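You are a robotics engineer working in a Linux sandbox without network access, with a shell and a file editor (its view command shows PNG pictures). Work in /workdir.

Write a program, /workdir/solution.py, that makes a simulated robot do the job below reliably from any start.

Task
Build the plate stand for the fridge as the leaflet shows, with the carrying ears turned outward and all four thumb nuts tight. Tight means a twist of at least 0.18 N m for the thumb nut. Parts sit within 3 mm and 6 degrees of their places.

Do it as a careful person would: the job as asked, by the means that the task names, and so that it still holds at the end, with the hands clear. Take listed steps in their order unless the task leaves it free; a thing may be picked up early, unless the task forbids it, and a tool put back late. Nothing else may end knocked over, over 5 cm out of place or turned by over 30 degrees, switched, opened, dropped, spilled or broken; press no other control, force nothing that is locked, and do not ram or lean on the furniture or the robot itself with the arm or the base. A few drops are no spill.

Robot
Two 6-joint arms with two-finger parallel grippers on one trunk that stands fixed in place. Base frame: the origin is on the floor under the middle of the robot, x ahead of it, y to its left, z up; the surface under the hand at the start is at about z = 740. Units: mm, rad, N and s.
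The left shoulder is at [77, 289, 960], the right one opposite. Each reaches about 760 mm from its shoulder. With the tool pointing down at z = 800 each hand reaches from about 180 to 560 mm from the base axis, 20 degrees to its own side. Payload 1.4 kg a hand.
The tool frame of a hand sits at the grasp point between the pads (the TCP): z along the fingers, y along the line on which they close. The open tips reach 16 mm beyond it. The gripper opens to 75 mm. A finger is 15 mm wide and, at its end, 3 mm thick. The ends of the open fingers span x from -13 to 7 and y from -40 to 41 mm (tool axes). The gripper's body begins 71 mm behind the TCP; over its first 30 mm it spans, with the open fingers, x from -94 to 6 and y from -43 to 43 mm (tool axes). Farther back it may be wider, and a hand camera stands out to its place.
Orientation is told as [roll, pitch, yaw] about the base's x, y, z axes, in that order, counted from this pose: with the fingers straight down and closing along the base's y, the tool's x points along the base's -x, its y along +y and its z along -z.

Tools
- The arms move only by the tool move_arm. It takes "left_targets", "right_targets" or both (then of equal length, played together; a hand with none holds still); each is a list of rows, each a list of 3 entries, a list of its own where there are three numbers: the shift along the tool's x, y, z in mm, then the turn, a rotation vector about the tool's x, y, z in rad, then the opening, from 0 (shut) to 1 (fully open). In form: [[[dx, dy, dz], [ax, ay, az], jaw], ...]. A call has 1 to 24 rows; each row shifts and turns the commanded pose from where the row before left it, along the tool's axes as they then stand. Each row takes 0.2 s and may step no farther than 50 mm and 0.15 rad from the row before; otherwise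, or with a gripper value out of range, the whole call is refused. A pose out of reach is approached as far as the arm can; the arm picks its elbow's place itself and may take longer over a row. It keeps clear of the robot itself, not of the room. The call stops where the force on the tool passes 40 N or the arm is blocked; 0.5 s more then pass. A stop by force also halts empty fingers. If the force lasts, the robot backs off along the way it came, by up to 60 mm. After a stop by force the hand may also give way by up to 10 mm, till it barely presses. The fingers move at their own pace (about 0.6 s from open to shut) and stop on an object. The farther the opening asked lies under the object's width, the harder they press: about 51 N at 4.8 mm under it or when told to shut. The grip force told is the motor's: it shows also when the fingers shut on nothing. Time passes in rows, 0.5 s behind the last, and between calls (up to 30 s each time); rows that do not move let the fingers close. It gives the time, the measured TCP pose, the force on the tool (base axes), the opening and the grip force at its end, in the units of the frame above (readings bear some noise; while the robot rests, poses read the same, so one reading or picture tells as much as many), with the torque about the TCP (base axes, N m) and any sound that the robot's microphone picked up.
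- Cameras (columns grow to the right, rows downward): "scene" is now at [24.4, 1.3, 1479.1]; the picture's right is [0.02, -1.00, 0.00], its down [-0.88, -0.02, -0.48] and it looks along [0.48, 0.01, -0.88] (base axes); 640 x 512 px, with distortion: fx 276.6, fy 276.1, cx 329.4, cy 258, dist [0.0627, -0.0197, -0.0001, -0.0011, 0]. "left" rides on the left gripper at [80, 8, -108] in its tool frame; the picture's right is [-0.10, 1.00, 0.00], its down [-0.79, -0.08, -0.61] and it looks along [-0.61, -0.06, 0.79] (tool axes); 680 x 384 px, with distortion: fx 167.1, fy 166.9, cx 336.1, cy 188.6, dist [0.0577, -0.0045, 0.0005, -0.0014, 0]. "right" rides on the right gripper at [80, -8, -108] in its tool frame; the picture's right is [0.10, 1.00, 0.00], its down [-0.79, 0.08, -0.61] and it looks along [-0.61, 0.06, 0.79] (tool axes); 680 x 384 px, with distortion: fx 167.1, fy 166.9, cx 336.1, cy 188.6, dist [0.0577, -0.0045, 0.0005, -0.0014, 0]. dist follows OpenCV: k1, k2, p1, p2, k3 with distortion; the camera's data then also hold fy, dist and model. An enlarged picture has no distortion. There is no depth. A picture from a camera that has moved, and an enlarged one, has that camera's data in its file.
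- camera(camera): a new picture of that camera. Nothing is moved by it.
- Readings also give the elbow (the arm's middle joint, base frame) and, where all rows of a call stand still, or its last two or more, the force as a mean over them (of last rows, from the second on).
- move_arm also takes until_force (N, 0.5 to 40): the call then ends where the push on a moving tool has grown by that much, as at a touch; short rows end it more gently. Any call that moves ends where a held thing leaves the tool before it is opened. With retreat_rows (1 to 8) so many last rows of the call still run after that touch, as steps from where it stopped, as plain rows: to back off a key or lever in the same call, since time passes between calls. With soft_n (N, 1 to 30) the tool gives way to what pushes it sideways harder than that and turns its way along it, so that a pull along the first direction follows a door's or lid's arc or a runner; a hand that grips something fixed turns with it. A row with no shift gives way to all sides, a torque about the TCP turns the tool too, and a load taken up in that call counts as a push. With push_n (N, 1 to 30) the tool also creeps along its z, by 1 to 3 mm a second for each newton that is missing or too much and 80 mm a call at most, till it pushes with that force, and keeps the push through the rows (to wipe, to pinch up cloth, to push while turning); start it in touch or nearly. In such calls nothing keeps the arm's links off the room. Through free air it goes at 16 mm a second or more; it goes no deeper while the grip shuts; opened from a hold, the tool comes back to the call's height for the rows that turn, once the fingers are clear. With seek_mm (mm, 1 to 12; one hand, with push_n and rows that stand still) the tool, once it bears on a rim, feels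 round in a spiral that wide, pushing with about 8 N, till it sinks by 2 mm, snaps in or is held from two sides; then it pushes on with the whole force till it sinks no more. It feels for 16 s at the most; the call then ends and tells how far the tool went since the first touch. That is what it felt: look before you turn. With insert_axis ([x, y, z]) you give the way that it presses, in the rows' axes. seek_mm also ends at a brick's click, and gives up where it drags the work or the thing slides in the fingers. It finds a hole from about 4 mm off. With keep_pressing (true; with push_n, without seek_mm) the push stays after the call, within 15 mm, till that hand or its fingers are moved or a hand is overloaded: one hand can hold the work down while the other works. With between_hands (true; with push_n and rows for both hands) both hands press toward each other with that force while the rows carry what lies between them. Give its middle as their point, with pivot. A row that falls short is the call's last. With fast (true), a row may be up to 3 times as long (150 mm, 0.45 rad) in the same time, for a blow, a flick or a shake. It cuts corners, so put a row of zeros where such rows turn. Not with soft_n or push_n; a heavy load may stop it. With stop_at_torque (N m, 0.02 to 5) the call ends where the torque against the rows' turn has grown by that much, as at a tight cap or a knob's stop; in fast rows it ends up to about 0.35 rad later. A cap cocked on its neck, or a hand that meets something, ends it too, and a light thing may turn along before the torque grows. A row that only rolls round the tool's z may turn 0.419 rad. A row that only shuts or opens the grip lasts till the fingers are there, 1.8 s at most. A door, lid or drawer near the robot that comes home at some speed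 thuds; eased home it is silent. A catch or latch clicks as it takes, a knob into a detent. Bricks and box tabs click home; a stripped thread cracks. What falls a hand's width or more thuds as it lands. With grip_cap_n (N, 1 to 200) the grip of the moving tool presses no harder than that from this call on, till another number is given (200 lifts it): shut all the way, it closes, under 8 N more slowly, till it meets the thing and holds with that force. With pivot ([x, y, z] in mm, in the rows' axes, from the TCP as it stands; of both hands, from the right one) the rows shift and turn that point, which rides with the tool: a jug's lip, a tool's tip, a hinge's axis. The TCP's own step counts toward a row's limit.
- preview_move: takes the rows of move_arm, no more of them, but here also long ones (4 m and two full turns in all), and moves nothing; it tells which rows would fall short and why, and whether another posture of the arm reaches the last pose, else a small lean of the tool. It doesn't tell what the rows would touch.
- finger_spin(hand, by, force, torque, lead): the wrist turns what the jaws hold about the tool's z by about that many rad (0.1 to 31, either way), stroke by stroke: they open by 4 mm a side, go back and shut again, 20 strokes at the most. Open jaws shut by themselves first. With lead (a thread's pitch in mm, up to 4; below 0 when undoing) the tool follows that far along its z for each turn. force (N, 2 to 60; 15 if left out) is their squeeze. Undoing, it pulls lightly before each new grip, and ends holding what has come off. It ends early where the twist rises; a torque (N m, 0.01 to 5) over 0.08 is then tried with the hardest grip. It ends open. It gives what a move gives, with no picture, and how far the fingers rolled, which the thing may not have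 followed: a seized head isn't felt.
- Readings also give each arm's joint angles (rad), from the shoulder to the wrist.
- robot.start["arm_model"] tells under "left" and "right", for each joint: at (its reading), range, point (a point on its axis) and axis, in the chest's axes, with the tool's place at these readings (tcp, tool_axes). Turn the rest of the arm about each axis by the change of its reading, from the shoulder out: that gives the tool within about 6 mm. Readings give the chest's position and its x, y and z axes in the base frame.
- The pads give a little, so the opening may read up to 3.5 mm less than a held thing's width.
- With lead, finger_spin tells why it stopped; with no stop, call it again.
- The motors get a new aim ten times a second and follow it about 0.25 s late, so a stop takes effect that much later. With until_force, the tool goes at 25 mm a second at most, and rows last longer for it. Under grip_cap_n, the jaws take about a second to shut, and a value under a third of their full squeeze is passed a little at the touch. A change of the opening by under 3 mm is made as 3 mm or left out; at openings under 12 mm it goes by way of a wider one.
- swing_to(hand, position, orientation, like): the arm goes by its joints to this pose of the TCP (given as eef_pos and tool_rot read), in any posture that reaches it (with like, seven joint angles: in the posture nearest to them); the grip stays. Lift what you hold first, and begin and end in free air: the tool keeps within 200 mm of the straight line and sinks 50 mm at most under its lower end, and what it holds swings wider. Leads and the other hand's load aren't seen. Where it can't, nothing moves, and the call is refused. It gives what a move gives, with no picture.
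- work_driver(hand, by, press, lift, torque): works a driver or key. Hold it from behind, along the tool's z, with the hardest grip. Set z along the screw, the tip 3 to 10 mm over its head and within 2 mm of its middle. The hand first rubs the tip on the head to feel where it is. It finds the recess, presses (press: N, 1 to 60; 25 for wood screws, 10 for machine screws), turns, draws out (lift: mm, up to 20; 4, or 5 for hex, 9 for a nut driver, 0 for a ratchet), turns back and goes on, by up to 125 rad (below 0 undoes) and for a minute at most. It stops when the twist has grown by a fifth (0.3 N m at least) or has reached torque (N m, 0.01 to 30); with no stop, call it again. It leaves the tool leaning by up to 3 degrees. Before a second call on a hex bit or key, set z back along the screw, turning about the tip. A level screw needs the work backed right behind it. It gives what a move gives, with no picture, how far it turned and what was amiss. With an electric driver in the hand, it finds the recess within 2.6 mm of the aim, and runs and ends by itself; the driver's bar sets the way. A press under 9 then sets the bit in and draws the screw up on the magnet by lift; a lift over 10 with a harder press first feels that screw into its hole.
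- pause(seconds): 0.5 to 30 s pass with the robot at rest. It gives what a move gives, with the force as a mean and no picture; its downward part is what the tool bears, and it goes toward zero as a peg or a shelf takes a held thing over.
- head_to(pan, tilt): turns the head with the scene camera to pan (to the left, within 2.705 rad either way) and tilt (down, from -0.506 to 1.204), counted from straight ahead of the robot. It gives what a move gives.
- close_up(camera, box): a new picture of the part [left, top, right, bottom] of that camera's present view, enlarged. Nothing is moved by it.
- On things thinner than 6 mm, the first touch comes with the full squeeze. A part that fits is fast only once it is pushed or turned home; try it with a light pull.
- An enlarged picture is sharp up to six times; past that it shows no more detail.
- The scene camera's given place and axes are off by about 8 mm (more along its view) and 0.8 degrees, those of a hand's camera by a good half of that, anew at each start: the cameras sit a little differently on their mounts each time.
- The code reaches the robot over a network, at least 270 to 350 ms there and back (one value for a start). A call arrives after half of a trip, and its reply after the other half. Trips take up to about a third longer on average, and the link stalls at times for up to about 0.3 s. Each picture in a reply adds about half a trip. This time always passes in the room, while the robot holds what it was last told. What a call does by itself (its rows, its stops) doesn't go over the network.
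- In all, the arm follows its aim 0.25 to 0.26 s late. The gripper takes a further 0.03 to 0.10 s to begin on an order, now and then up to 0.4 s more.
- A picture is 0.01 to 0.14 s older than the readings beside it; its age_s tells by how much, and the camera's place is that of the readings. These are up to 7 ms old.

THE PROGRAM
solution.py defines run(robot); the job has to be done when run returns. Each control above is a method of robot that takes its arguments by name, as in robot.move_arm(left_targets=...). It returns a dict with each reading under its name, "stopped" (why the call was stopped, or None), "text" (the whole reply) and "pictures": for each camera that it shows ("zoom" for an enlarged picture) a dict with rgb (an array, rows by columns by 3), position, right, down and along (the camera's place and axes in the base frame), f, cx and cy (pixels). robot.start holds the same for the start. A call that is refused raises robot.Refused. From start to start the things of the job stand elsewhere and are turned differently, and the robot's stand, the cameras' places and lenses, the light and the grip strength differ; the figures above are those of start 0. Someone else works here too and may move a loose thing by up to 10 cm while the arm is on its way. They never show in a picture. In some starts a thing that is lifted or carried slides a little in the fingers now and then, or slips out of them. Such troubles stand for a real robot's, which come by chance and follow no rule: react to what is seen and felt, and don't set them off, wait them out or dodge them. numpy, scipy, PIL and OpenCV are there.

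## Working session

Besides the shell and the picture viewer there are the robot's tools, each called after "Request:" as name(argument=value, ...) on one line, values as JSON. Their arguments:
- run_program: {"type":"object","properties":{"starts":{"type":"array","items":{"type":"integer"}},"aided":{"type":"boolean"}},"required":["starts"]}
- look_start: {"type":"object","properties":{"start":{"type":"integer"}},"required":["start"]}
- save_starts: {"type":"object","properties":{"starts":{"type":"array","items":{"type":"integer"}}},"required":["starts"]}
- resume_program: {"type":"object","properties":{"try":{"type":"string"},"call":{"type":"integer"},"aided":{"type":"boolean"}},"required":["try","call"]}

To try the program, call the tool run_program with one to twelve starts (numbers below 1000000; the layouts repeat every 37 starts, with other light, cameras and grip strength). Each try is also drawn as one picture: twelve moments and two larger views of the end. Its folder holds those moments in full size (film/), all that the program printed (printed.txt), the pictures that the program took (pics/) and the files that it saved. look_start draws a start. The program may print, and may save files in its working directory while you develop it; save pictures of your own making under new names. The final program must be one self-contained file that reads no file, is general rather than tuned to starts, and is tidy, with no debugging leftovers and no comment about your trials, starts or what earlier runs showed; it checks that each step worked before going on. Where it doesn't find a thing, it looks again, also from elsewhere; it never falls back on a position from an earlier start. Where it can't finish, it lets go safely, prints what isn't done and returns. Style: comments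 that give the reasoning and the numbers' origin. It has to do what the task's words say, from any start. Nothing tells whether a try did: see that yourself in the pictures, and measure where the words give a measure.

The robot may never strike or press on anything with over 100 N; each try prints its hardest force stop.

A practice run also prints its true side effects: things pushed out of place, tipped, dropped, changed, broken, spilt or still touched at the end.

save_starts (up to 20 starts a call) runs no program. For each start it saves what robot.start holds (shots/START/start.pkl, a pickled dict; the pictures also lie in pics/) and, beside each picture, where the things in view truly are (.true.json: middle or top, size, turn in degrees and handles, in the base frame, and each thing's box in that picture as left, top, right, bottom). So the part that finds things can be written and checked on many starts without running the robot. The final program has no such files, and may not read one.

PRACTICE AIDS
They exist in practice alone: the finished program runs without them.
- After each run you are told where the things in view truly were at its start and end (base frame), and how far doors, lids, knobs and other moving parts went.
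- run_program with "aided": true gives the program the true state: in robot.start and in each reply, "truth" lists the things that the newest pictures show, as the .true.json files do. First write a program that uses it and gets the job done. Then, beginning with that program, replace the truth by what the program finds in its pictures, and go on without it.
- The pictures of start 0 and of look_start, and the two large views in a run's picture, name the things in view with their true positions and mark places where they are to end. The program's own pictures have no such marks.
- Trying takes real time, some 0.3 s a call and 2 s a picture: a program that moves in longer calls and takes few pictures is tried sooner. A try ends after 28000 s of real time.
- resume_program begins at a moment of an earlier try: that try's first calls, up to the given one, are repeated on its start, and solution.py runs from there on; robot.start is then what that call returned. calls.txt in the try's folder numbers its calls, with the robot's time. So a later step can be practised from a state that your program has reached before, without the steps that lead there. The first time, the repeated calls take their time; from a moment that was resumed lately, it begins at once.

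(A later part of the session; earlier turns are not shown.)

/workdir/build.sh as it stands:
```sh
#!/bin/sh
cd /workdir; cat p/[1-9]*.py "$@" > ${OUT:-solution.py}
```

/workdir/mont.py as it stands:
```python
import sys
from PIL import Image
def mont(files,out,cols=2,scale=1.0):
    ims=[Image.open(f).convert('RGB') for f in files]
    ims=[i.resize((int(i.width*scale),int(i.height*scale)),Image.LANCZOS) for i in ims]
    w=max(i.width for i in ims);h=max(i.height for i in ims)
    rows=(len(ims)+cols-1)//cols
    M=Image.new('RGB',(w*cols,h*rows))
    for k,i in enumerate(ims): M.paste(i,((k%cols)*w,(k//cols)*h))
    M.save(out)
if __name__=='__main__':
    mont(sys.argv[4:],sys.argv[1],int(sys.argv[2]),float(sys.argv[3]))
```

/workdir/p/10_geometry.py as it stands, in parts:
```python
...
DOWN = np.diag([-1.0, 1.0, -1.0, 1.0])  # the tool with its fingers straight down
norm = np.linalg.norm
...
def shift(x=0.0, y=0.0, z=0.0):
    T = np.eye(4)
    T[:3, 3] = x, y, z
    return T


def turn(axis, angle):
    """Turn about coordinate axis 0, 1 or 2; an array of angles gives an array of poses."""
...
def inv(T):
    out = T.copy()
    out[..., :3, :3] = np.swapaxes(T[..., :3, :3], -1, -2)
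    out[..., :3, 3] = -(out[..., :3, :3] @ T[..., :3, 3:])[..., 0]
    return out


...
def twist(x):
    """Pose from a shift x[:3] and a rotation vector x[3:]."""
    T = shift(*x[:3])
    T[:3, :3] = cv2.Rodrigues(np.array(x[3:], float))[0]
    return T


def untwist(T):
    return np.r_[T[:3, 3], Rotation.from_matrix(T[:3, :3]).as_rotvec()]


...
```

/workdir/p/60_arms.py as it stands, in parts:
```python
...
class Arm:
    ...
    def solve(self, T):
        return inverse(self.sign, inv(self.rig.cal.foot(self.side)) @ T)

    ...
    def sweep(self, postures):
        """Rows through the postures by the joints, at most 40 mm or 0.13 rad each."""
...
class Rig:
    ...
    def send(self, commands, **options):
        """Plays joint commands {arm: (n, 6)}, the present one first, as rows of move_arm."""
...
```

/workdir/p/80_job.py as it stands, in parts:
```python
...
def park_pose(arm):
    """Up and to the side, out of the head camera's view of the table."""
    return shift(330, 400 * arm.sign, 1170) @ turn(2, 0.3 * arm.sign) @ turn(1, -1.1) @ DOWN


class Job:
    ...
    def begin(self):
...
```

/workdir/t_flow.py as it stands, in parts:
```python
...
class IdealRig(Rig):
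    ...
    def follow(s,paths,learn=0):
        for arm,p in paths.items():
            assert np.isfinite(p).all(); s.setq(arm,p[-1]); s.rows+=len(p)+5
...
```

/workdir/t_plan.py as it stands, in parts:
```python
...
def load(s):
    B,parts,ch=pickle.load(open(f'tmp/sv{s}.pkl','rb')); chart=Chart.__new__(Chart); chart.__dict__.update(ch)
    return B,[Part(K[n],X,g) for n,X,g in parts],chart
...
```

```bash
cd /workdir; cat runs/009_start3/log.txt | grep -v '^ *File\|^   ' | cut -c1-230 | head -90; for s in 0 5 10; do grep -h "TROUBLE\| stand " runs/009_start$s/log.txt | cut -c1-200; done; python3 mont.py tmp/m.png 2 1 runs/009_start{0,5,10}/ov/*bad* runs/009_start3/ov/*bad*
```

```text
[8 t12] survey [428.58 -22.06] 155 err [-8.42  0.94  0.  ] tilt 0 dyaw 0.1 [('ri', 294, -348, 754, 0, 0.89), ('sh', 484, -396, 777, 1, 1.0), ('sh', 599, -294, 769, 1, 0.85), ('sh', 551, -185, 769, 1, 0.85), ('sh', 607, -386, 769, 
[9 t26]  travel left [346.4  140.43 938.89] off [-1.1  -0.83 -3.09]
[10 t26]  stand left [0.76 0.76 0.76] local [ 0.09  0.01 -0.15  0.   -0.02 -0.01] err [ 0.59 -3.98 -0.15] tilt 0 dyaw -0.5
[11 t30]  travel left [439.16 154.13 947.04] off [0.05 0.32 1.71]
[12 t30]  stand left [0.77 0.77 0.77] local [ 0.88 -0.51 -0.2   0.09 -0.13  0.03] err [ 1.95 -0.88 -0.21] tilt 0 dyaw 0.2
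[13 t34]  travel left [317.02  62.08 986.64] off [ 0.44 -0.22 -0.21]
[14 t34]  stand left [0.71 0.75 0.74] local [-1.02 -0.09  0.7  -0.02  0.06  0.02] err [ 3.11 -1.59  0.7 ] tilt 0 dyaw 0.1
[15 t38]  travel left [ 353.09  -16.05 1023.86] off [-0.12 -0.2   1.1 ]
[16 t38]  stand left [0.78 0.78 0.77] local [-0.12  0.38  0.61  0.04  0.03 -0.03] err [ 2.36 -2.08  0.61] tilt 0 dyaw 0.0
[16 t38] cal left [-2.55  0.68 -0.63  0.12 -0.02 -0.03  0.01 -0.   -0.   -1.44  0.48  1.56 -1.49  4.   -2.39 -0.05  0.6  -0.15]
[17 t43]  travel left [ 330.  400. 1170.] off [-1.36 -0.34  0.29]
[18 t48]  travel right [ 433.71 -107.49 1021.57] off [-0.21  0.69  0.13]
[19 t48]  stand right [0.77 0.77 0.77] local [ 0.01 -0.14  0.12 -0.    0.03  0.02] err [1.73 0.68 0.12] tilt 0 dyaw 0.2
[20 t53]  travel right [ 328.25 -108.13  987.95] off [-0.64  0.17 -0.97]
[21 t53]  stand right [0.79 0.79 0.79] local [-0.33  0.1   0.35 -0.03 -0.   -0.13] err [0.35 1.   0.35] tilt 0 dyaw 0.0
[22 t58]  travel right [265.53  29.12 939.84] off [0.5  0.73 0.54]
[23 t58]  stand right [0.74 0.74 0.74] local [-0.35 -0.73  1.15 -0.2   0.03 -0.14] err [1.17 2.16 1.15] tilt 0 dyaw 0.2
[24 t63]  travel right [264.37  -5.43 948.41] off [ 0.72 -0.14  0.07]
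[25 t63]  stand right [0.8  0.8  0.77] local [-0.79 -0.81  1.   -0.24  0.01 -0.24] err [-0.1   1.68  1.  ] tilt 0 dyaw -0.2
[25 t63] cal right [ 3.71 -4.43 -2.04 -0.17 -0.04 -0.06 -0.02  0.    0.01  1.51 -3.11  2.92 -1.15  4.36  4.23  0.29  0.29 -0.44]
[26 t67]  travel right [ 330. -400. 1170.] off [ 0.07 -1.33  0.45]
[29 t67] survey [436.11 -21.05] 155 err [-0.89  1.95  0.  ] tilt 0 dyaw 0.1 [('ri', 301, -347, 754, 0, 0.9), ('sh', 492, -395, 777, 1, 1.0), ('sh', 606, -294, 769, 1, 0.86), ('sh', 615, -385, 769, 1, 0.84), ('sh', 559, -184, 769, 
[29 t67] STATE saved; cpu 21
[29 t67]  CARRY_STAND
[30 t82]   travel left [323.32  81.01 956.54] off [ 0.14 -0.53  0.91]
[31 t82]   stand left [0.78 0.78 0.77] local [-0.5  -0.07 -0.08 -0.1  -0.04 -0.01] err [-0.45  1.65 -0.08] tilt 0 dyaw 0.1
[32 t85]   straight [343.93  71.24 895.55] off [-0.13 -2.04  1.25] 0.1 deg F [0.4 0.  0.4]
[36 t90]   settle 1.0 [ 1.06  1.32  0.85 -0.25  0.04  0.21] moves 4 F [ 1.5 -1.   1.1]
[38 t95]   travel right [ 502.14 -121.1   956.54] off [-2.5  -1.8  -1.14]
[39 t95]   stand right [0.85 0.85 0.84] local [ 0.27  0.02 -0.67  0.04  0.    0.11] err [-1.2   2.02 -0.67] tilt 0 dyaw 0.2
[40 t98]   straight [ 522.95 -113.22  894.81] off [ 0.6   3.43 -0.82] 0.2 deg F [ 0.2 -1.2 -0.5]
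[44 t103]   settle 1.0 [ 0.44  0.1  -0.39 -0.03  0.2   0.06] moves 4 F [ 0.   0.2 -0.1]
[49 t116]   straight [342.    88.71 956.54] off [ 0.08  1.45 -2.14] 0.5 deg F [ 0.3  0.  -0.2]
[50 t120]   travel left [ 330.  400. 1170.] off [-1.66 -0.11  2.03]
[51 t123]   straight [ 256.36 -167.26  956.54] off [1.26 0.13 0.27] 0.5 deg F [-0.1 -1.4 -1.4]
[52 t126]   travel right [ 330. -400. 1170.] off [-1.84  1.01  0.04]
[55 t126]  survey [304.92 -59.22] 94 err [-1.08  2.78  0.  ] tilt 0 dyaw -0.5 [('ri', 301, -347, 754, 0, 0.89), ('sh', 492, -395, 777, 1, 0.98), ('sh', 559, -184, 769, 1, 0.86), ('sh', 615, -385, 769, 1, 0.86), ('sh', 606, -294, 7
[55 t126]  PICK right ring [ 301.98 -347.88  754.86]
[56 t142]   travel right [ 302.02 -291.44  835.55] off [ 2.7  -0.52  0.91]
[57 t142]   part ring [ 299.9  -347.62  753.01] moved [-2.08  0.26 -1.85] tilt 0 0.71 err [-5.1   2.38 -1.99] tilt 0 dyaw -0.0
[58 t146]   straight [ 300.19 -291.4   797.98] off [ 1.2   0.03 -0.55] 0.4 deg F [-0.2 -1.2  2.5]
[58 t146]   settle 1.5 [-1.2   0.04  0.54 -0.15 -0.27  0.26] moves 0 F [-0.2 -1.2  2.5]
[59 t148]   straight [ 300.01 -291.55  768.74] off [-0.3   0.54 -1.1 ] 0.2 deg F [-0.4  0.3  1.4]
[59 t148]   settle 1.5 [ 0.3   0.54  1.1   0.15  0.11 -0.15] moves 0 F [-0.4  0.3  1.4]
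[61 t151]   straight [ 300.01 -291.55  793.74] off [-0.17 -0.12 -1.58] 0.2 deg F [ 1.  -0.4 -2.2]
[62 t151]   hold right 7.3 [0.76] vs grip [ 3.15 -0.97  1.03 -0.2   0.12  0.07] err [-6.    2.19 -1.4 ] tilt 0 dyaw -3.0
[62 t151]  picked pitch 0
[62 t151]  SEAT
[64 t159]   travel right [261.34 -92.97 975.97] off [-2.18  0.13 -4.81]
[65 t159]   hold right 7.3 [0.62 0.13 0.19 0.29 0.27 0.25 0.15 0.58 0.19] vs grip [ 3.21 -0.77  1.45  0.14  0.02  0.07] err [-2.39  3.88 -0.55] tilt 1 dyaw -2.6
[66 t159]   stand right [0.74 0.74 0.74] local [-0.17  1.23 -0.15  0.03 -0.01  0.1 ] err [-2.51  2.37 -0.15] tilt 0 dyaw -0.4
[66 t159]     holes off [0.44 0.81] z [208.6] tilt 1.2 err [-2.15  3.77 -0.55] tilt 1 dyaw -2.7
[67 t166]   straight [259.85 -93.65 787.62] off [-1.42  1.14 -0.3 ] 0.5 deg F [0.6 0.  1.1]
[71 t170]   settle 0.3 [-0.22 -0.77 -0.34  0.08  0.09 -0.27] moves 4 F [ 0.4  0.  -1.8]
[72 t170]   stand right [0.83 0.82 0.83] local [ 0.94  0.99  0.28  0.11 -0.07  0.04] err [-2.74  3.66  0.28] tilt 0 dyaw -0.5
[72 t170]     holes off [-0.83 -1.13] z [25.77] tilt 0.3 err [-3.7   4.01 -0.95] tilt 0 dyaw -3.1
[76 t176]   settle 0.3 [-0.62 -0.22  0.36 -0.05 -0.02 -0.04] moves 4 F [ 0.9  0.9 -1.4]
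[77 t176]   stand right [0.85 0.86 0.87] local [ 1.12  0.71  0.48  0.09 -0.06  0.11] err [-2.69  4.02  0.48] tilt 0 dyaw -0.4
[77 t176]     holes off [0.07 0.06] z [25.38] tilt 0.1 err [-2.85  4.16 -1.14] tilt 0 dyaw -2.5
[78 t179]   straight [259.56 -91.9  778.06] off [0.15 0.87 0.8 ] 0.2 deg F [0.2 0.6 0.1]
[79 t180]   straight [259.56 -91.9  778.06] off [0.48 0.84 0.94] 0.1 deg F [ 0.   1.4 -0.3]
[79 t180]   LET_GO
[81 t184]    straight [259.67 -91.67 843.06] off [ 0.55  0.88 -1.19] 0.5 deg F [ 1.5 -0.3 -1. ]
[82 t184]   stand right [0.74 0.79 0.78] local [-0.14  0.45 -0.18  0.12  0.02  0.  ] err [-2.05  3.13 -0.18] tilt 0 dyaw -0.5
[82 t184] STATE saved; cpu 38
[82 t184]  PICK right short sleeve [ 492.04 -395.15  777.26]
[84 t202]   travel right [ 468.5  -415.76  858.33] off [0.98 2.11 0.57]
[85 t202]    TROUBLE in see_part the short sleeve isn't where it was [0.88 0.27 0.35 0.13 0.16 0.11]
[85 t202] Traceback (most recent call last):
<run_path>.Trouble: the short sleeve isn't where it was

[85 t202] END cpu 45 27 pics
[10 t33]   TROUBLE in see_stand the base isn't where it was [0.3  0.36 0.25 0.27 0.39 0.4 ]
[10 t26]   TROUBLE in see_stand the base isn't where it was [0.18 0.2  0.19 0.25 0.26 0.24]
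[10 t29]  stand left [0.71 0.8  0.8 ] local [-0.   -0.02 -0.06 -0.02  0.01  0.01] err [-1.26 -0.05 -0.06] tilt 0 dyaw 0.0
[12 t33]  stand left [0.82 0.81 0.81] local [-0.1   0.48 -0.19  0.05  0.08  0.07] err [-0.42 -0.17 -0.19] tilt 0 dyaw 0.2
[14 t37]  stand left [0.82 0.82 0.81] local [ 1.51 -1.42  2.65 -0.11 -0.05  0.08] err [-1.03 -1.14  2.65] tilt 0 dyaw -0.1
[16 t41]  stand left [0.84 0.84 0.84] local [1.   0.46 0.8  0.01 0.02 0.02] err [-1.   0.1  0.8] tilt 0 dyaw -0.1
[19 t51]   TROUBLE in see_stand the base isn't where it was [0.18 0.31 0.18 0.33 0.21 0.32]
```

View /workdir/tmp/m.png

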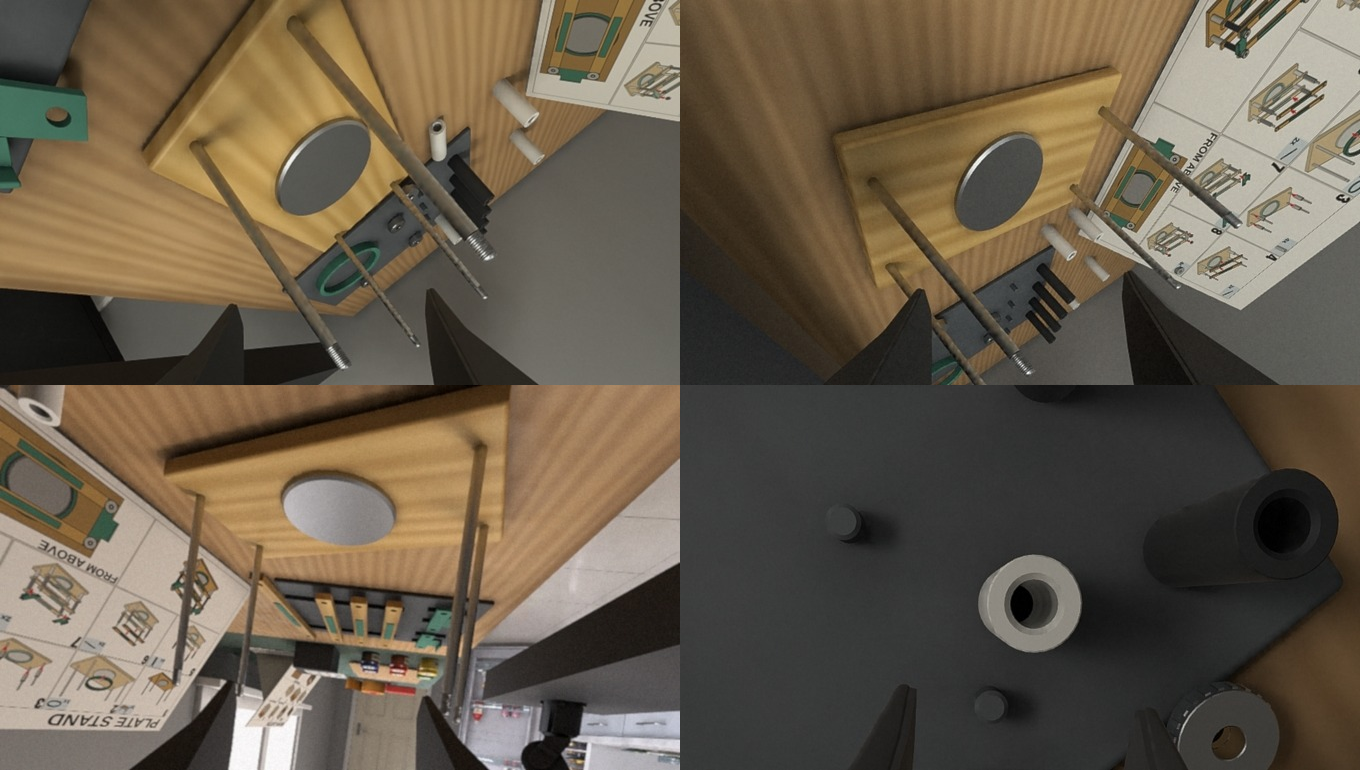

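```bash
cd /workdir; cat > src/e_servo.py <<'E'

import pickle
def run(robot):
    job=Job(robot); rig=job.rig; job.begin(); rng=np.random.default_rng(0); out=[]
    for arm,P in ((job.arms[1],shift(340,-130,990)@turn(2,1.0)@turn(1,-0.1)@DOWN),(job.arms[0],shift(380,-60,1010)@turn(2,-0.7)@turn(1,-0.7)@DOWN)):
        rig.follow({arm:arm.sweep([arm.solve(P)])},0.5)
        D=arm.FRICTION
        for rep in range(4):
          for name in 'ABCD':
            T=P@twist(np.r_[rng.normal(0,1.5,3),rng.normal(0,.004,3)]); goal=arm.solve(T); bias=np.zeros(6)
            for it in range(4):
                q0=arm.read; a0=arm.aim
                if name=='A': rig.follow({arm:goal[None]},1.0)
                elif name=='B':
                    rig.send({arm:np.array([arm.aim]+[goal+bias+k*D for k in (2.2,-1.8,1.5,-1.2,1,-.8,.6,-.4,0)])}); bias+=goal-arm.read
                elif name=='C':
                    rig.send({arm:np.array([arm.aim]+[goal+bias+k*D for k in (-1.8,-1.8,0,.6,.9,1,1)])}); bias+=goal-arm.read
                else:
                    if it==0: rig.follow({arm:goal[None]},0)
                    else:
                        e=goal-arm.read; mv=abs(e)>arm.FINE; same=(e>0)==arm.rising
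                        c=np.where(mv,np.where(same,arm.aim+e,goal+np.sign(e)*D*.85),arm.aim); arm.rising=np.where(mv,e>0,arm.rising)
                        rig.send({arm:np.array([arm.aim,c,c,c])})
                out.append((arm.side,rep,name,it,q0,a0,goal,arm.aim.copy(),arm.read,untwist(inv(T)@arm.pose)))
            arm.rising=arm.aim>arm.read
        rig.follow({arm:arm.sweep([arm.solve(park_pose(arm))])},0.5)
    pickle.dump(out,open('servo.pkl','wb'))
E
./build.sh src/e_servo.py
```

```text
(no output)
```

Request:
run_program(starts=[3,40])

```text
start 3: the program ran to its end; ended at 272 s after 137 calls; force stops 0; side effects: none; picture: runs/010_start3/film.png
truly, at the start (base frame, mm): plate stand base middle [437.0, -23.0, 836.0], turned 155.0 degrees; plate ring middle [305.0, -350.0, 755.0], turned -90.0 degrees; plate bar middle [353.0, 266.0, 762.0], turned -90.0 degrees; plate bar middle [407.0, 266.0, 762.0], turned -90.0 degrees; plate bar middle [611.0, 343.0, 746.0], turned 78.0 degrees; plate bar middle [515.0, 266.0, 762.0], turned -90.0 degrees; carrying ear middle [265.0, 348.0, 761.0], turned 3.0 degrees; carrying ear middle [256.0, 248.0, 762.0], turned 107.0 degrees; short sleeve middle [561.0, -185.0, 769.0], turned 65.0 degrees; long sleeve middle [535.0, -249.0, 787.0], turned -90.0 degrees; short sleeve middle [609.0, -294.0, 769.0], turned 133.0 degrees; long sleeve middle [535.0, -303.0, 787.0], turned -90.0 degrees; short sleeve middle [495.0, -396.0, 777.0], turned 121.0 degrees; long sleeve middle [535.0, -357.0, 787.0], turned -90.0 degrees; short sleeve middle [618.0, -386.0, 769.0], turned -101.0 degrees; long sleeve middle [535.0, -411.0, 787.0], turned -90.0 degrees
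truly, at the end (base frame, mm): plate stand base middle [437.0, -23.0, 836.0], turned 155.0 degrees; plate ring middle [305.0, -350.0, 755.0], turned -90.0 degrees; plate bar middle [353.0, 266.0, 762.0], turned -90.0 degrees; plate bar middle [407.0, 266.0, 762.0], turned -90.0 degrees; plate bar middle [611.0, 343.0, 746.0], turned 78.0 degrees; plate bar middle [515.0, 266.0, 762.0], turned -90.0 degrees; carrying ear middle [265.0, 348.0, 761.0], turned 3.0 degrees; carrying ear middle [256.0, 248.0, 762.0], turned 107.0 degrees; short sleeve middle [561.0, -185.0, 769.0], turned 65.0 degrees; long sleeve middle [535.0, -249.0, 787.0], turned -90.0 degrees; short sleeve middle [609.0, -294.0, 769.0], turned 133.0 degrees; long sleeve middle [535.0, -303.0, 787.0], turned -90.0 degrees; short sleeve middle [495.0, -396.0, 777.0], turned 121.0 degrees; long sleeve middle [535.0, -357.0, 787.0], turned -90.0 degrees; short sleeve middle [618.0, -386.0, 769.0], turned -101.0 degrees; long sleeve middle [535.0, -411.0, 787.0], turned -90.0 degrees

start 40: the program ran to its end; ended at 277 s after 137 calls; force stops 0; side effects: none; picture: runs/010_start40/film.png
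truly, at the start (base frame, mm): plate stand base middle [437.0, -23.0, 836.0], turned 155.0 degrees; plate ring middle [305.0, -350.0, 755.0], turned -90.0 degrees; plate bar middle [353.0, 266.0, 762.0], turned -90.0 degrees; plate bar middle [407.0, 266.0, 762.0], turned -90.0 degrees; plate bar middle [611.0, 343.0, 746.0], turned 78.0 degrees; plate bar middle [515.0, 266.0, 762.0], turned -90.0 degrees; carrying ear middle [265.0, 348.0, 761.0], turned 3.0 degrees; carrying ear middle [256.0, 248.0, 762.0], turned 107.0 degrees; short sleeve middle [561.0, -185.0, 769.0], turned 65.0 degrees; long sleeve middle [535.0, -249.0, 787.0], turned -90.0 degrees; short sleeve middle [609.0, -294.0, 769.0], turned 133.0 degrees; long sleeve middle [535.0, -303.0, 787.0], turned -90.0 degrees; short sleeve middle [495.0, -396.0, 777.0], turned 121.0 degrees; long sleeve middle [535.0, -357.0, 787.0], turned -90.0 degrees; short sleeve middle [618.0, -386.0, 769.0], turned -101.0 degrees; long sleeve middle [535.0, -411.0, 787.0], turned -90.0 degrees
truly, at the end (base frame, mm): plate stand base middle [437.0, -23.0, 836.0], turned 155.0 degrees; plate ring middle [305.0, -350.0, 755.0], turned -90.0 degrees; plate bar middle [353.0, 266.0, 762.0], turned -90.0 degrees; plate bar middle [407.0, 266.0, 762.0], turned -90.0 degrees; plate bar middle [611.0, 343.0, 746.0], turned 78.0 degrees; plate bar middle [515.0, 266.0, 762.0], turned -90.0 degrees; carrying ear middle [265.0, 348.0, 761.0], turned 3.0 degrees; carrying ear middle [256.0, 248.0, 762.0], turned 107.0 degrees; short sleeve middle [561.0, -185.0, 769.0], turned 65.0 degrees; long sleeve middle [535.0, -249.0, 787.0], turned -90.0 degrees; short sleeve middle [609.0, -294.0, 769.0], turned 133.0 degrees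; long sleeve middle [535.0, -303.0, 787.0], turned -90.0 degrees; short sleeve middle [495.0, -396.0, 777.0], turned 121.0 degrees; long sleeve middle [535.0, -357.0, 787.0], turned -90.0 degrees; short sleeve middle [618.0, -386.0, 769.0], turned -101.0 degrees; long sleeve middle [535.0, -411.0, 787.0], turned -90.0 degrees
```

```bash
cd /workdir; cat > /tmp/s.py <<'E'
import pickle,glob,numpy as np,sys
np.set_printoptions(precision=1,suppress=True,linewidth=200)
for f in sorted(glob.glob(f'runs/{sys.argv[1]}_*/servo.pkl')):
    o=pickle.load(open(f,'rb')); print(f)
    for n in sorted({r[2] for r in o}):
        print(n,[ '%.2f/%.2f'%(np.mean(v),np.max(v)) for v in [[np.linalg.norm(r[9][:3]) for r in o if r[2]==n and r[3]==i] for i in range(4)]], 1e3*np.std([r[8]-r[6] for r in o if r[2]==n and r[3]>0],axis=0))
for r in o[16:32]: print(r[2],r[3],'want',1e3*(r[6]-r[4]),'dcmd',1e3*(r[7]-r[5]),'got',1e3*(r[8]-r[4]),'lag',1e3*(r[7]-r[8]))
E
python3 /tmp/s.py 010
```

```text
runs/010_start3/servo.pkl
A ['1.55/2.03', '1.76/3.91', '1.46/2.61', '1.59/2.97'] [1.9 2.9 4.8 4.3 2.5 1.4]
B ['1.83/3.16', '1.82/4.71', '1.47/2.77', '1.86/4.23'] [1.6 2.7 6.6 4.  2.3 3. ]
C ['4.46/6.85', '2.25/4.34', '2.14/4.06', '1.97/2.82'] [1.6 3.3 5.8 4.5 2.3 3. ]
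D ['1.58/2.36', '1.68/2.61', '1.84/2.89', '2.11/3.32'] [2.3 2.5 4.5 5.5 2.7 3.5]
runs/010_start40/servo.pkl
A ['0.95/1.68', '1.11/1.84', '1.56/3.81', '1.67/3.42'] [1.6 1.5 5.1 4.5 3.2 1.8]
B ['2.59/4.40', '1.17/2.34', '1.28/1.55', '1.07/1.81'] [1.6 2.1 3.6 2.7 2.  2.5]
C ['4.59/5.45', '1.27/3.03', '1.20/1.66', '1.29/2.33'] [1.1 2.2 4.2 3.7 2.1 2. ]
D ['2.17/3.95', '1.84/3.96', '2.11/3.84', '2.06/4.28'] [2.  3.1 4.7 4.8 2.3 4.1]
A 0 want [ -9.2   4.1 -12.   14.7 -12.5 -13.5] dcmd [-14.6   4.4 -12.6  26.8 -23.4 -21.9] got [ -6.6   2.3  -8.3  11.4 -12.3 -13.7] lag [ -6.9  14.1 -18.   10.6  -4.   -4.1]
A 1 want [-2.6  1.8 -3.7  3.3 -0.2  0.2] dcmd [-2.6  1.8 -3.7  3.3  0.   0. ] got [-4.3  2.6 -7.8  5.5 -0.8  1.7] lag [ -5.3  13.3 -14.    8.4  -3.2  -5.8]
A 2 want [ 1.7 -0.8  4.  -2.2  0.6 -1.5] dcmd [  8.8 -25.4  29.8 -18.3   0.    0.2] got [ 4.  -2.5 11.6 -9.5  0.9  0. ] lag [-0.5 -9.6  4.2 -0.4 -4.2 -5.6]
A 3 want [-2.3  1.7 -7.6  7.3 -0.4 -1.5] dcmd [ -7.1  24.6 -25.8  16.2   0.   -1.5] got [-4.3  2.8 -7.2 10.7 -1.8 -2.6] lag [ -3.3  12.2 -14.4   5.   -2.3  -4.5]
B 0 want [  7.2  10.4 -12.6  -2.8   8.4   6.8] dcmd [10.5 -1.8  1.8 -7.8 10.7 11.4] got [ 9.9 10.3 -2.3 -5.6 11.8  8.8] lag [ -2.7   0.1 -10.3   2.9  -3.5  -1.9]
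B 1 want [ -2.7   0.1 -10.3   2.9  -3.5  -1.9] dcmd [ -2.7   0.1 -10.3   2.9  -3.5  -1.9] got [ -3.2  -0.9 -12.    0.2  -5.9  -2.7] lag [-2.1  1.  -8.6  5.5 -1.  -1.2]
B 2 want [0.6 0.9 1.7 2.7 2.5 0.8] dcmd [0.6 0.9 1.7 2.7 2.5 0.8] got [-1.3  0.5 -1.   0.5  0.1  0.7] lag [-0.3  1.5 -6.   7.7  1.4 -1.1]
B 3 want [1.9 0.5 2.7 2.2 2.4 0.1] dcmd [1.9 0.5 2.7 2.2 2.4 0.1] got [ 4.3  0.9  5.2  5.5  0.7 -1.2] lag [-2.6  1.1 -8.5  4.4  3.1  0.2]
C 0 want [ -2.6  -9.   13.9 -18.2   2.8   6. ] dcmd [  5.6   2.   34.4 -10.6   9.7  15.9] got [  0.1 -10.8  29.2 -17.9   1.3  11. ] lag [ 2.9 13.8 -3.3 11.7 11.5  5. ]
C 1 want [ -2.6   1.8 -15.3  -0.3   1.5  -5. ] dcmd [ -2.6   1.8 -15.3  -0.3   1.5  -5. ] got [ -3.    6.8 -19.9   2.2  -0.   -6.5] lag [ 3.2  8.9  1.3  9.2 12.9  6.5]
C 2 want [ 0.3 -4.9  4.6 -2.5  1.5  1.5] dcmd [ 0.3 -4.9  4.6 -2.5  1.5  1.5] got [ 1.5 -7.7  4.7 -6.7  4.7  1.9] lag [ 2.1 11.6  1.1 13.4  9.7  6.2]
C 3 want [-1.2  2.7 -0.2  4.2 -3.2 -0.4] dcmd [-1.2  2.7 -0.2  4.2 -3.2 -0.4] got [-1.   4.4  0.6  7.3 -0.8  2.5] lag [ 1.9  9.9  0.3 10.4  7.3  3.4]
D 0 want [-1.3 -2.4 -1.  10.7 -4.7 -2.7] dcmd [ -6.5 -21.9 -15.6   5.3 -16.1 -10.6] got [-1.3 -0.8 -1.7  3.8 -0.5 -0.3] lag [ -3.4 -11.2 -13.7  11.9  -8.2  -7. ]
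D 1 want [-0.1 -1.6  0.7  6.9 -4.2 -2.4] dcmd [ 0.  -1.6 24.6  6.9 -4.2 -2.4] got [-0.9 -5.5 11.6  7.3 -3.3 -4.4] lag [-2.4 -7.2 -0.7 11.4 -9.1 -5. ]
D 2 want [  0.8   4.  -10.9  -0.5  -0.9   2. ] dcmd [  8.   21.4 -20.4   0.    0.   15.5] got [ 3.5  2.3 -1.4 -0.6 -0.7  2.4] lag [  2.1  11.9 -19.8  12.1  -8.4   8. ]
D 3 want [-2.6  1.7 -9.6  0.2 -0.2 -0.5] dcmd [-9.3  1.7 -9.6  0.   0.   0. ] got [ -5.4   3.  -13.3   3.5  -1.9  -0.1] lag [ -1.9  10.5 -16.1   8.6  -6.5   8.2]
```

```bash
cd /workdir; ls src; cat src/e_fr*.py | head -70; cat > /tmp/s2.py <<'E'
import pickle,glob,numpy as np,sys
np.set_printoptions(precision=1,suppress=True,linewidth=200)
o=pickle.load(open('runs/010_start40/servo.pkl','rb'))
for r in o[64:128]:
  if r[2] in 'AD': print(r[2],r[3],'dcmd',1e3*(r[7]-r[5]),'got',1e3*(r[8]-r[4]),'lag',1e3*(r[7]-r[8]),r[9][:3])
E
python3 /tmp/s2.py; tail -3 runs/010_start40/calls.txt | cut -c1-400
```

```text
e_cal.py
e_geo.py
e_servo.py
e_side.py
e_survey.py
k0.py
m0.py
v0.py
A 0 dcmd [  4.4   0.   -4.6  33.7   6.7 -16.8] got [  2.5   0.2  -1.9  11.9   0.6 -10.7] lag [  5.7  13.8 -16.5  13.6  12.2  -5.3] [ 1.2 -0.   0.8]
A 1 dcmd [ 1.1  0.  -3.7  1.6  4.1 12.7] got [ 0.9  0.7 -3.4  3.5  5.   6.1] lag [  5.9  13.1 -16.8  11.7  11.3   1.2] [0.8 0.1 0.4]
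A 2 dcmd [  0.  -22.8   0.  -24.    0.  -10.7] got [ 2.5  0.8 -7.4 -8.1  4.8 -6.6] lag [  3.4 -10.4  -9.4  -4.2   6.6  -2.9] [-3.8 -0.6 -0.3]
A 3 dcmd [ -9.9  -1.8  27.2  22.1 -20.    6.6] got [-3.4 -1.7 13.8  7.  -1.4  1. ] lag [ -3.1 -10.6   4.   10.9 -12.1   2.7] [2.7 1.5 1.2]
D 0 dcmd [  8.3 -23.4  19.2 -22.3   5.2  -3.5] got [ 5.5 -0.5 12.3 -9.   6.   3. ] lag [  5.3 -15.5  15.4 -11.9   7.4   1.3] [-1.4  0.2 -0.3]
D 1 dcmd [-10.5  -4.9  11.4  -7.7 -19.8 -11.2] got [ -3.4  -2.8  15.9 -10.7  -4.1  -5.4] lag [ -1.9 -17.6  10.9  -8.9  -8.4  -4.5] [1.5 1.5 1.8]
D 2 dcmd [  9.3  -2.1 -25.6  22.1   0.   17. ] got [ 3.9 -1.7 -4.1 10.8  0.1 13.6] lag [  3.5 -18.1 -10.6   2.4  -8.5  -1.1] [ 2.2 -0.7 -0.2]
D 3 dcmd [ -9.3   0.    0.  -20.4   0.  -17. ] got [ -6.1  -0.6 -11.4  -3.8  -4.3 -16.3] lag [  0.3 -17.5   0.7 -14.3  -4.3  -1.8] [-3.5  1.7 -1.8]
A 0 dcmd [ 8.2 -2.5 23.1  3.7 27.4 16.8] got [ 5.7 -7.2 12.5 -3.  17.7 13. ] lag [  2.8 -12.8  11.3  -7.6   5.5   2. ] [-1.4 -0.7 -0.6]
A 1 dcmd [ -9.   -2.2   7.3  -3.4 -23.4   0. ] got [-2.8 -2.5 10.7 -5.1 -7.  -0.2] lag [ -3.5 -12.6   7.9  -5.9 -11.    2.3] [ 0.9 -0.3  0.5]
A 2 dcmd [  0.    0.  -28.1  18.5  17.5   0. ] got [-1.7 -1.4 -0.1  0.7  1.9  0.9] lag [ -1.7 -11.2 -20.1  11.9   4.6   1.4] [0.5 0.8 0. ]
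A 3 dcmd [ 5.9 25.8 -3.3  1.   0.  -5.6] got [  4.3   4.4 -20.3  16.1   1.5  -0.5] lag [-0.1 10.2 -3.1 -3.2  3.1 -3.7] [-2.2 -1.1 -2.4]
D 0 dcmd [ -1.9   9.5 -31.6  -1.9   0.8  -2. ] got [ 0.9  8.4 -8.5  1.   7.7  4.6] lag [ -0.3  11.9 -10.6   0.1   3.7   3.1] [1.7 0.2 0.7]
D 1 dcmd [ 0.   1.7 -7.4  3.1  0.   1.1] got [-1.3  1.7 -5.9 -0.  -1.7 -0.7] lag [  1.   11.9 -12.1   3.2   5.4   4.9] [-0.2  0.4  0.4]
D 2 dcmd [ 1.1  0.  -1.5  3.1  0.   1.8] got [ 1.3  1.3 -4.7  3.5  1.5  1.8] lag [ 0.7 10.6 -9.   2.8  3.9  4.8] [-0.8 -0.1 -0. ]
D 3 dcmd [  0.  -22.1  22.3   0.    0.    0. ] got [-0.2 -3.   4.3 -3.3  0.1 -0.3] lag [ 0.9 -8.5  9.1  6.1  3.8  5.1] [-0.7  0.1 -0.3]
A 0 dcmd [  8.2 -25.7  31.6 -23.2   8.7   1.1] got [  8.  -21.   34.2 -10.1   7.9   4.2] lag [  1.1 -13.2   6.5  -7.1   4.5   2.1] [0.9 0.7 0.5]
A 1 dcmd [  1.2  -0.6 -11.1  -1.2   0.    0. ] got [ 0.6  1.8 -1.8  2.   0.1  0.7] lag [  1.8 -15.7  -2.8 -10.3   4.4   1.4] [1.2 0.4 0.8]
A 2 dcmd [ 0.7 -2.4  0.  -3.2  0.   0. ] got [-0.  -2.6  1.2 -8.8 -0.4  0.4] lag [  2.4 -15.5  -4.   -4.7   4.8   1. ] [-1.1  0.1  0.3]
A 3 dcmd [0.7 0.  0.4 7.3 0.  0. ] got [-0.2 -2.2  0.6  1.6 -0.1 -0.2] lag [  3.3 -13.3  -4.3   1.    5.    1.2] [-1.   0.3 -0.5]
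D 0 dcmd [-10.6   5.6  -6.8 -20.6 -31.5   0. ] got [ -5.1   6.2  -2.4  -1.7 -14.5   0.2] lag [ -5.2  16.9  -7.8  -6.6 -11.6   5. ] [ 0.1 -0.5 -2.2]
D 1 dcmd [-1.7  6.7 -3.5 -1.9  0.   0. ] got [-0.4  3.7  1.1 -1.8 -0.7 -0. ] lag [ -6.4  19.9 -12.5  -6.6 -10.9   5. ] [ 1.1 -0.5 -0.5]
D 2 dcmd [-1.3  3.  -4.7  0.   0.   0. ] got [ 0.1  8.5 -7.6  3.4  1.5  0.6] lag [ -7.8  14.5  -9.6 -10.  -12.4   4.5] [ 1.1 -0.5  1.4]
D 3 dcmd [ -1.4 -30.1  22.7  -3.4  -1.4 -14.1] got [-1.6 -2.9  7.4 -6.5 -0.2 -6.8] lag [ -7.5 -12.7   5.8  -6.9 -13.5  -2.8] [1.6 0.6 1.8]
A 0 dcmd [  1.9 -16.7  15.2   0.8  -1.   -4.1] got [  0.1 -15.5  16.7  -1.2   0.1   0.1] lag [ -5.7 -13.9   4.3  -4.9 -14.5  -7. ] [ 0.5 -0.5 -0.3]
A 1 dcmd [ -2.3  25.7 -10.8   0.   -3.6  -3.3] got [-0.1  1.   1.1 -2.7 -4.5 -5.5] lag [ -7.9  10.8  -7.6  -2.2 -13.6  -4.8] [ 0.7 -1.1  0.3]
A 2 dcmd [-2.2  0.6 -3.4  5.7  0.   9.1] got [-2.5 -0.1  0.2 -1.3 -0.9  1. ] lag [ -7.5  11.4 -11.2   4.8 -12.7   3.3] [ 0.3 -0.1  0.5]
A 3 dcmd [ 0.   0.7 -3.6  3.8 19.   1.2] got [-1.5 -0.5  0.2  0.   6.   1.1] lag [ -6.   12.6 -15.1   8.6   0.4   3.3] [0.1 1.6 0.4]
D 0 dcmd [-16.  -38.   12.8 -22.7 -20.7  -0.4] got [-6.2 -8.8 11.  -5.  -5.2  0.3] lag [ -7.7 -15.9   7.3 -10.4 -10.4   4.2] [ 0.7 -0.5 -0. ]
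D 1 dcmd [ 0.  -1.9  3.  -5.5 22.1  0. ] got [ 0.3 -5.6  9.9 -9.  10.1  3.5] lag [ -8.  -12.2   0.5  -7.    1.5   0.7] [ 0.8  1.  -0.2]
D 2 dcmd [  0.   26.1 -17.5  20.6 -17.  -11.8] got [-1.4  2.8 -5.3 10.9 -4.9 -4.7] lag [ -6.6  11.1 -11.8   2.7 -10.6  -6.5] [ 2.1  1.2 -0.4]
D 3 dcmd [ 12.2   0.9  -1.6 -20.4  -2.1  17. ] got [ 4.8 -1.   1.1 -9.9 -5.1  5.6] lag [  0.8  13.  -14.4  -7.7  -7.5   4.9] [ 0.2 -2.5 -0.4]
135 271.1 s move_arm
136 272.5 s move_arm
137 277.1 s move_armcat: 'src/e_fr*.py': No such file or directory
```

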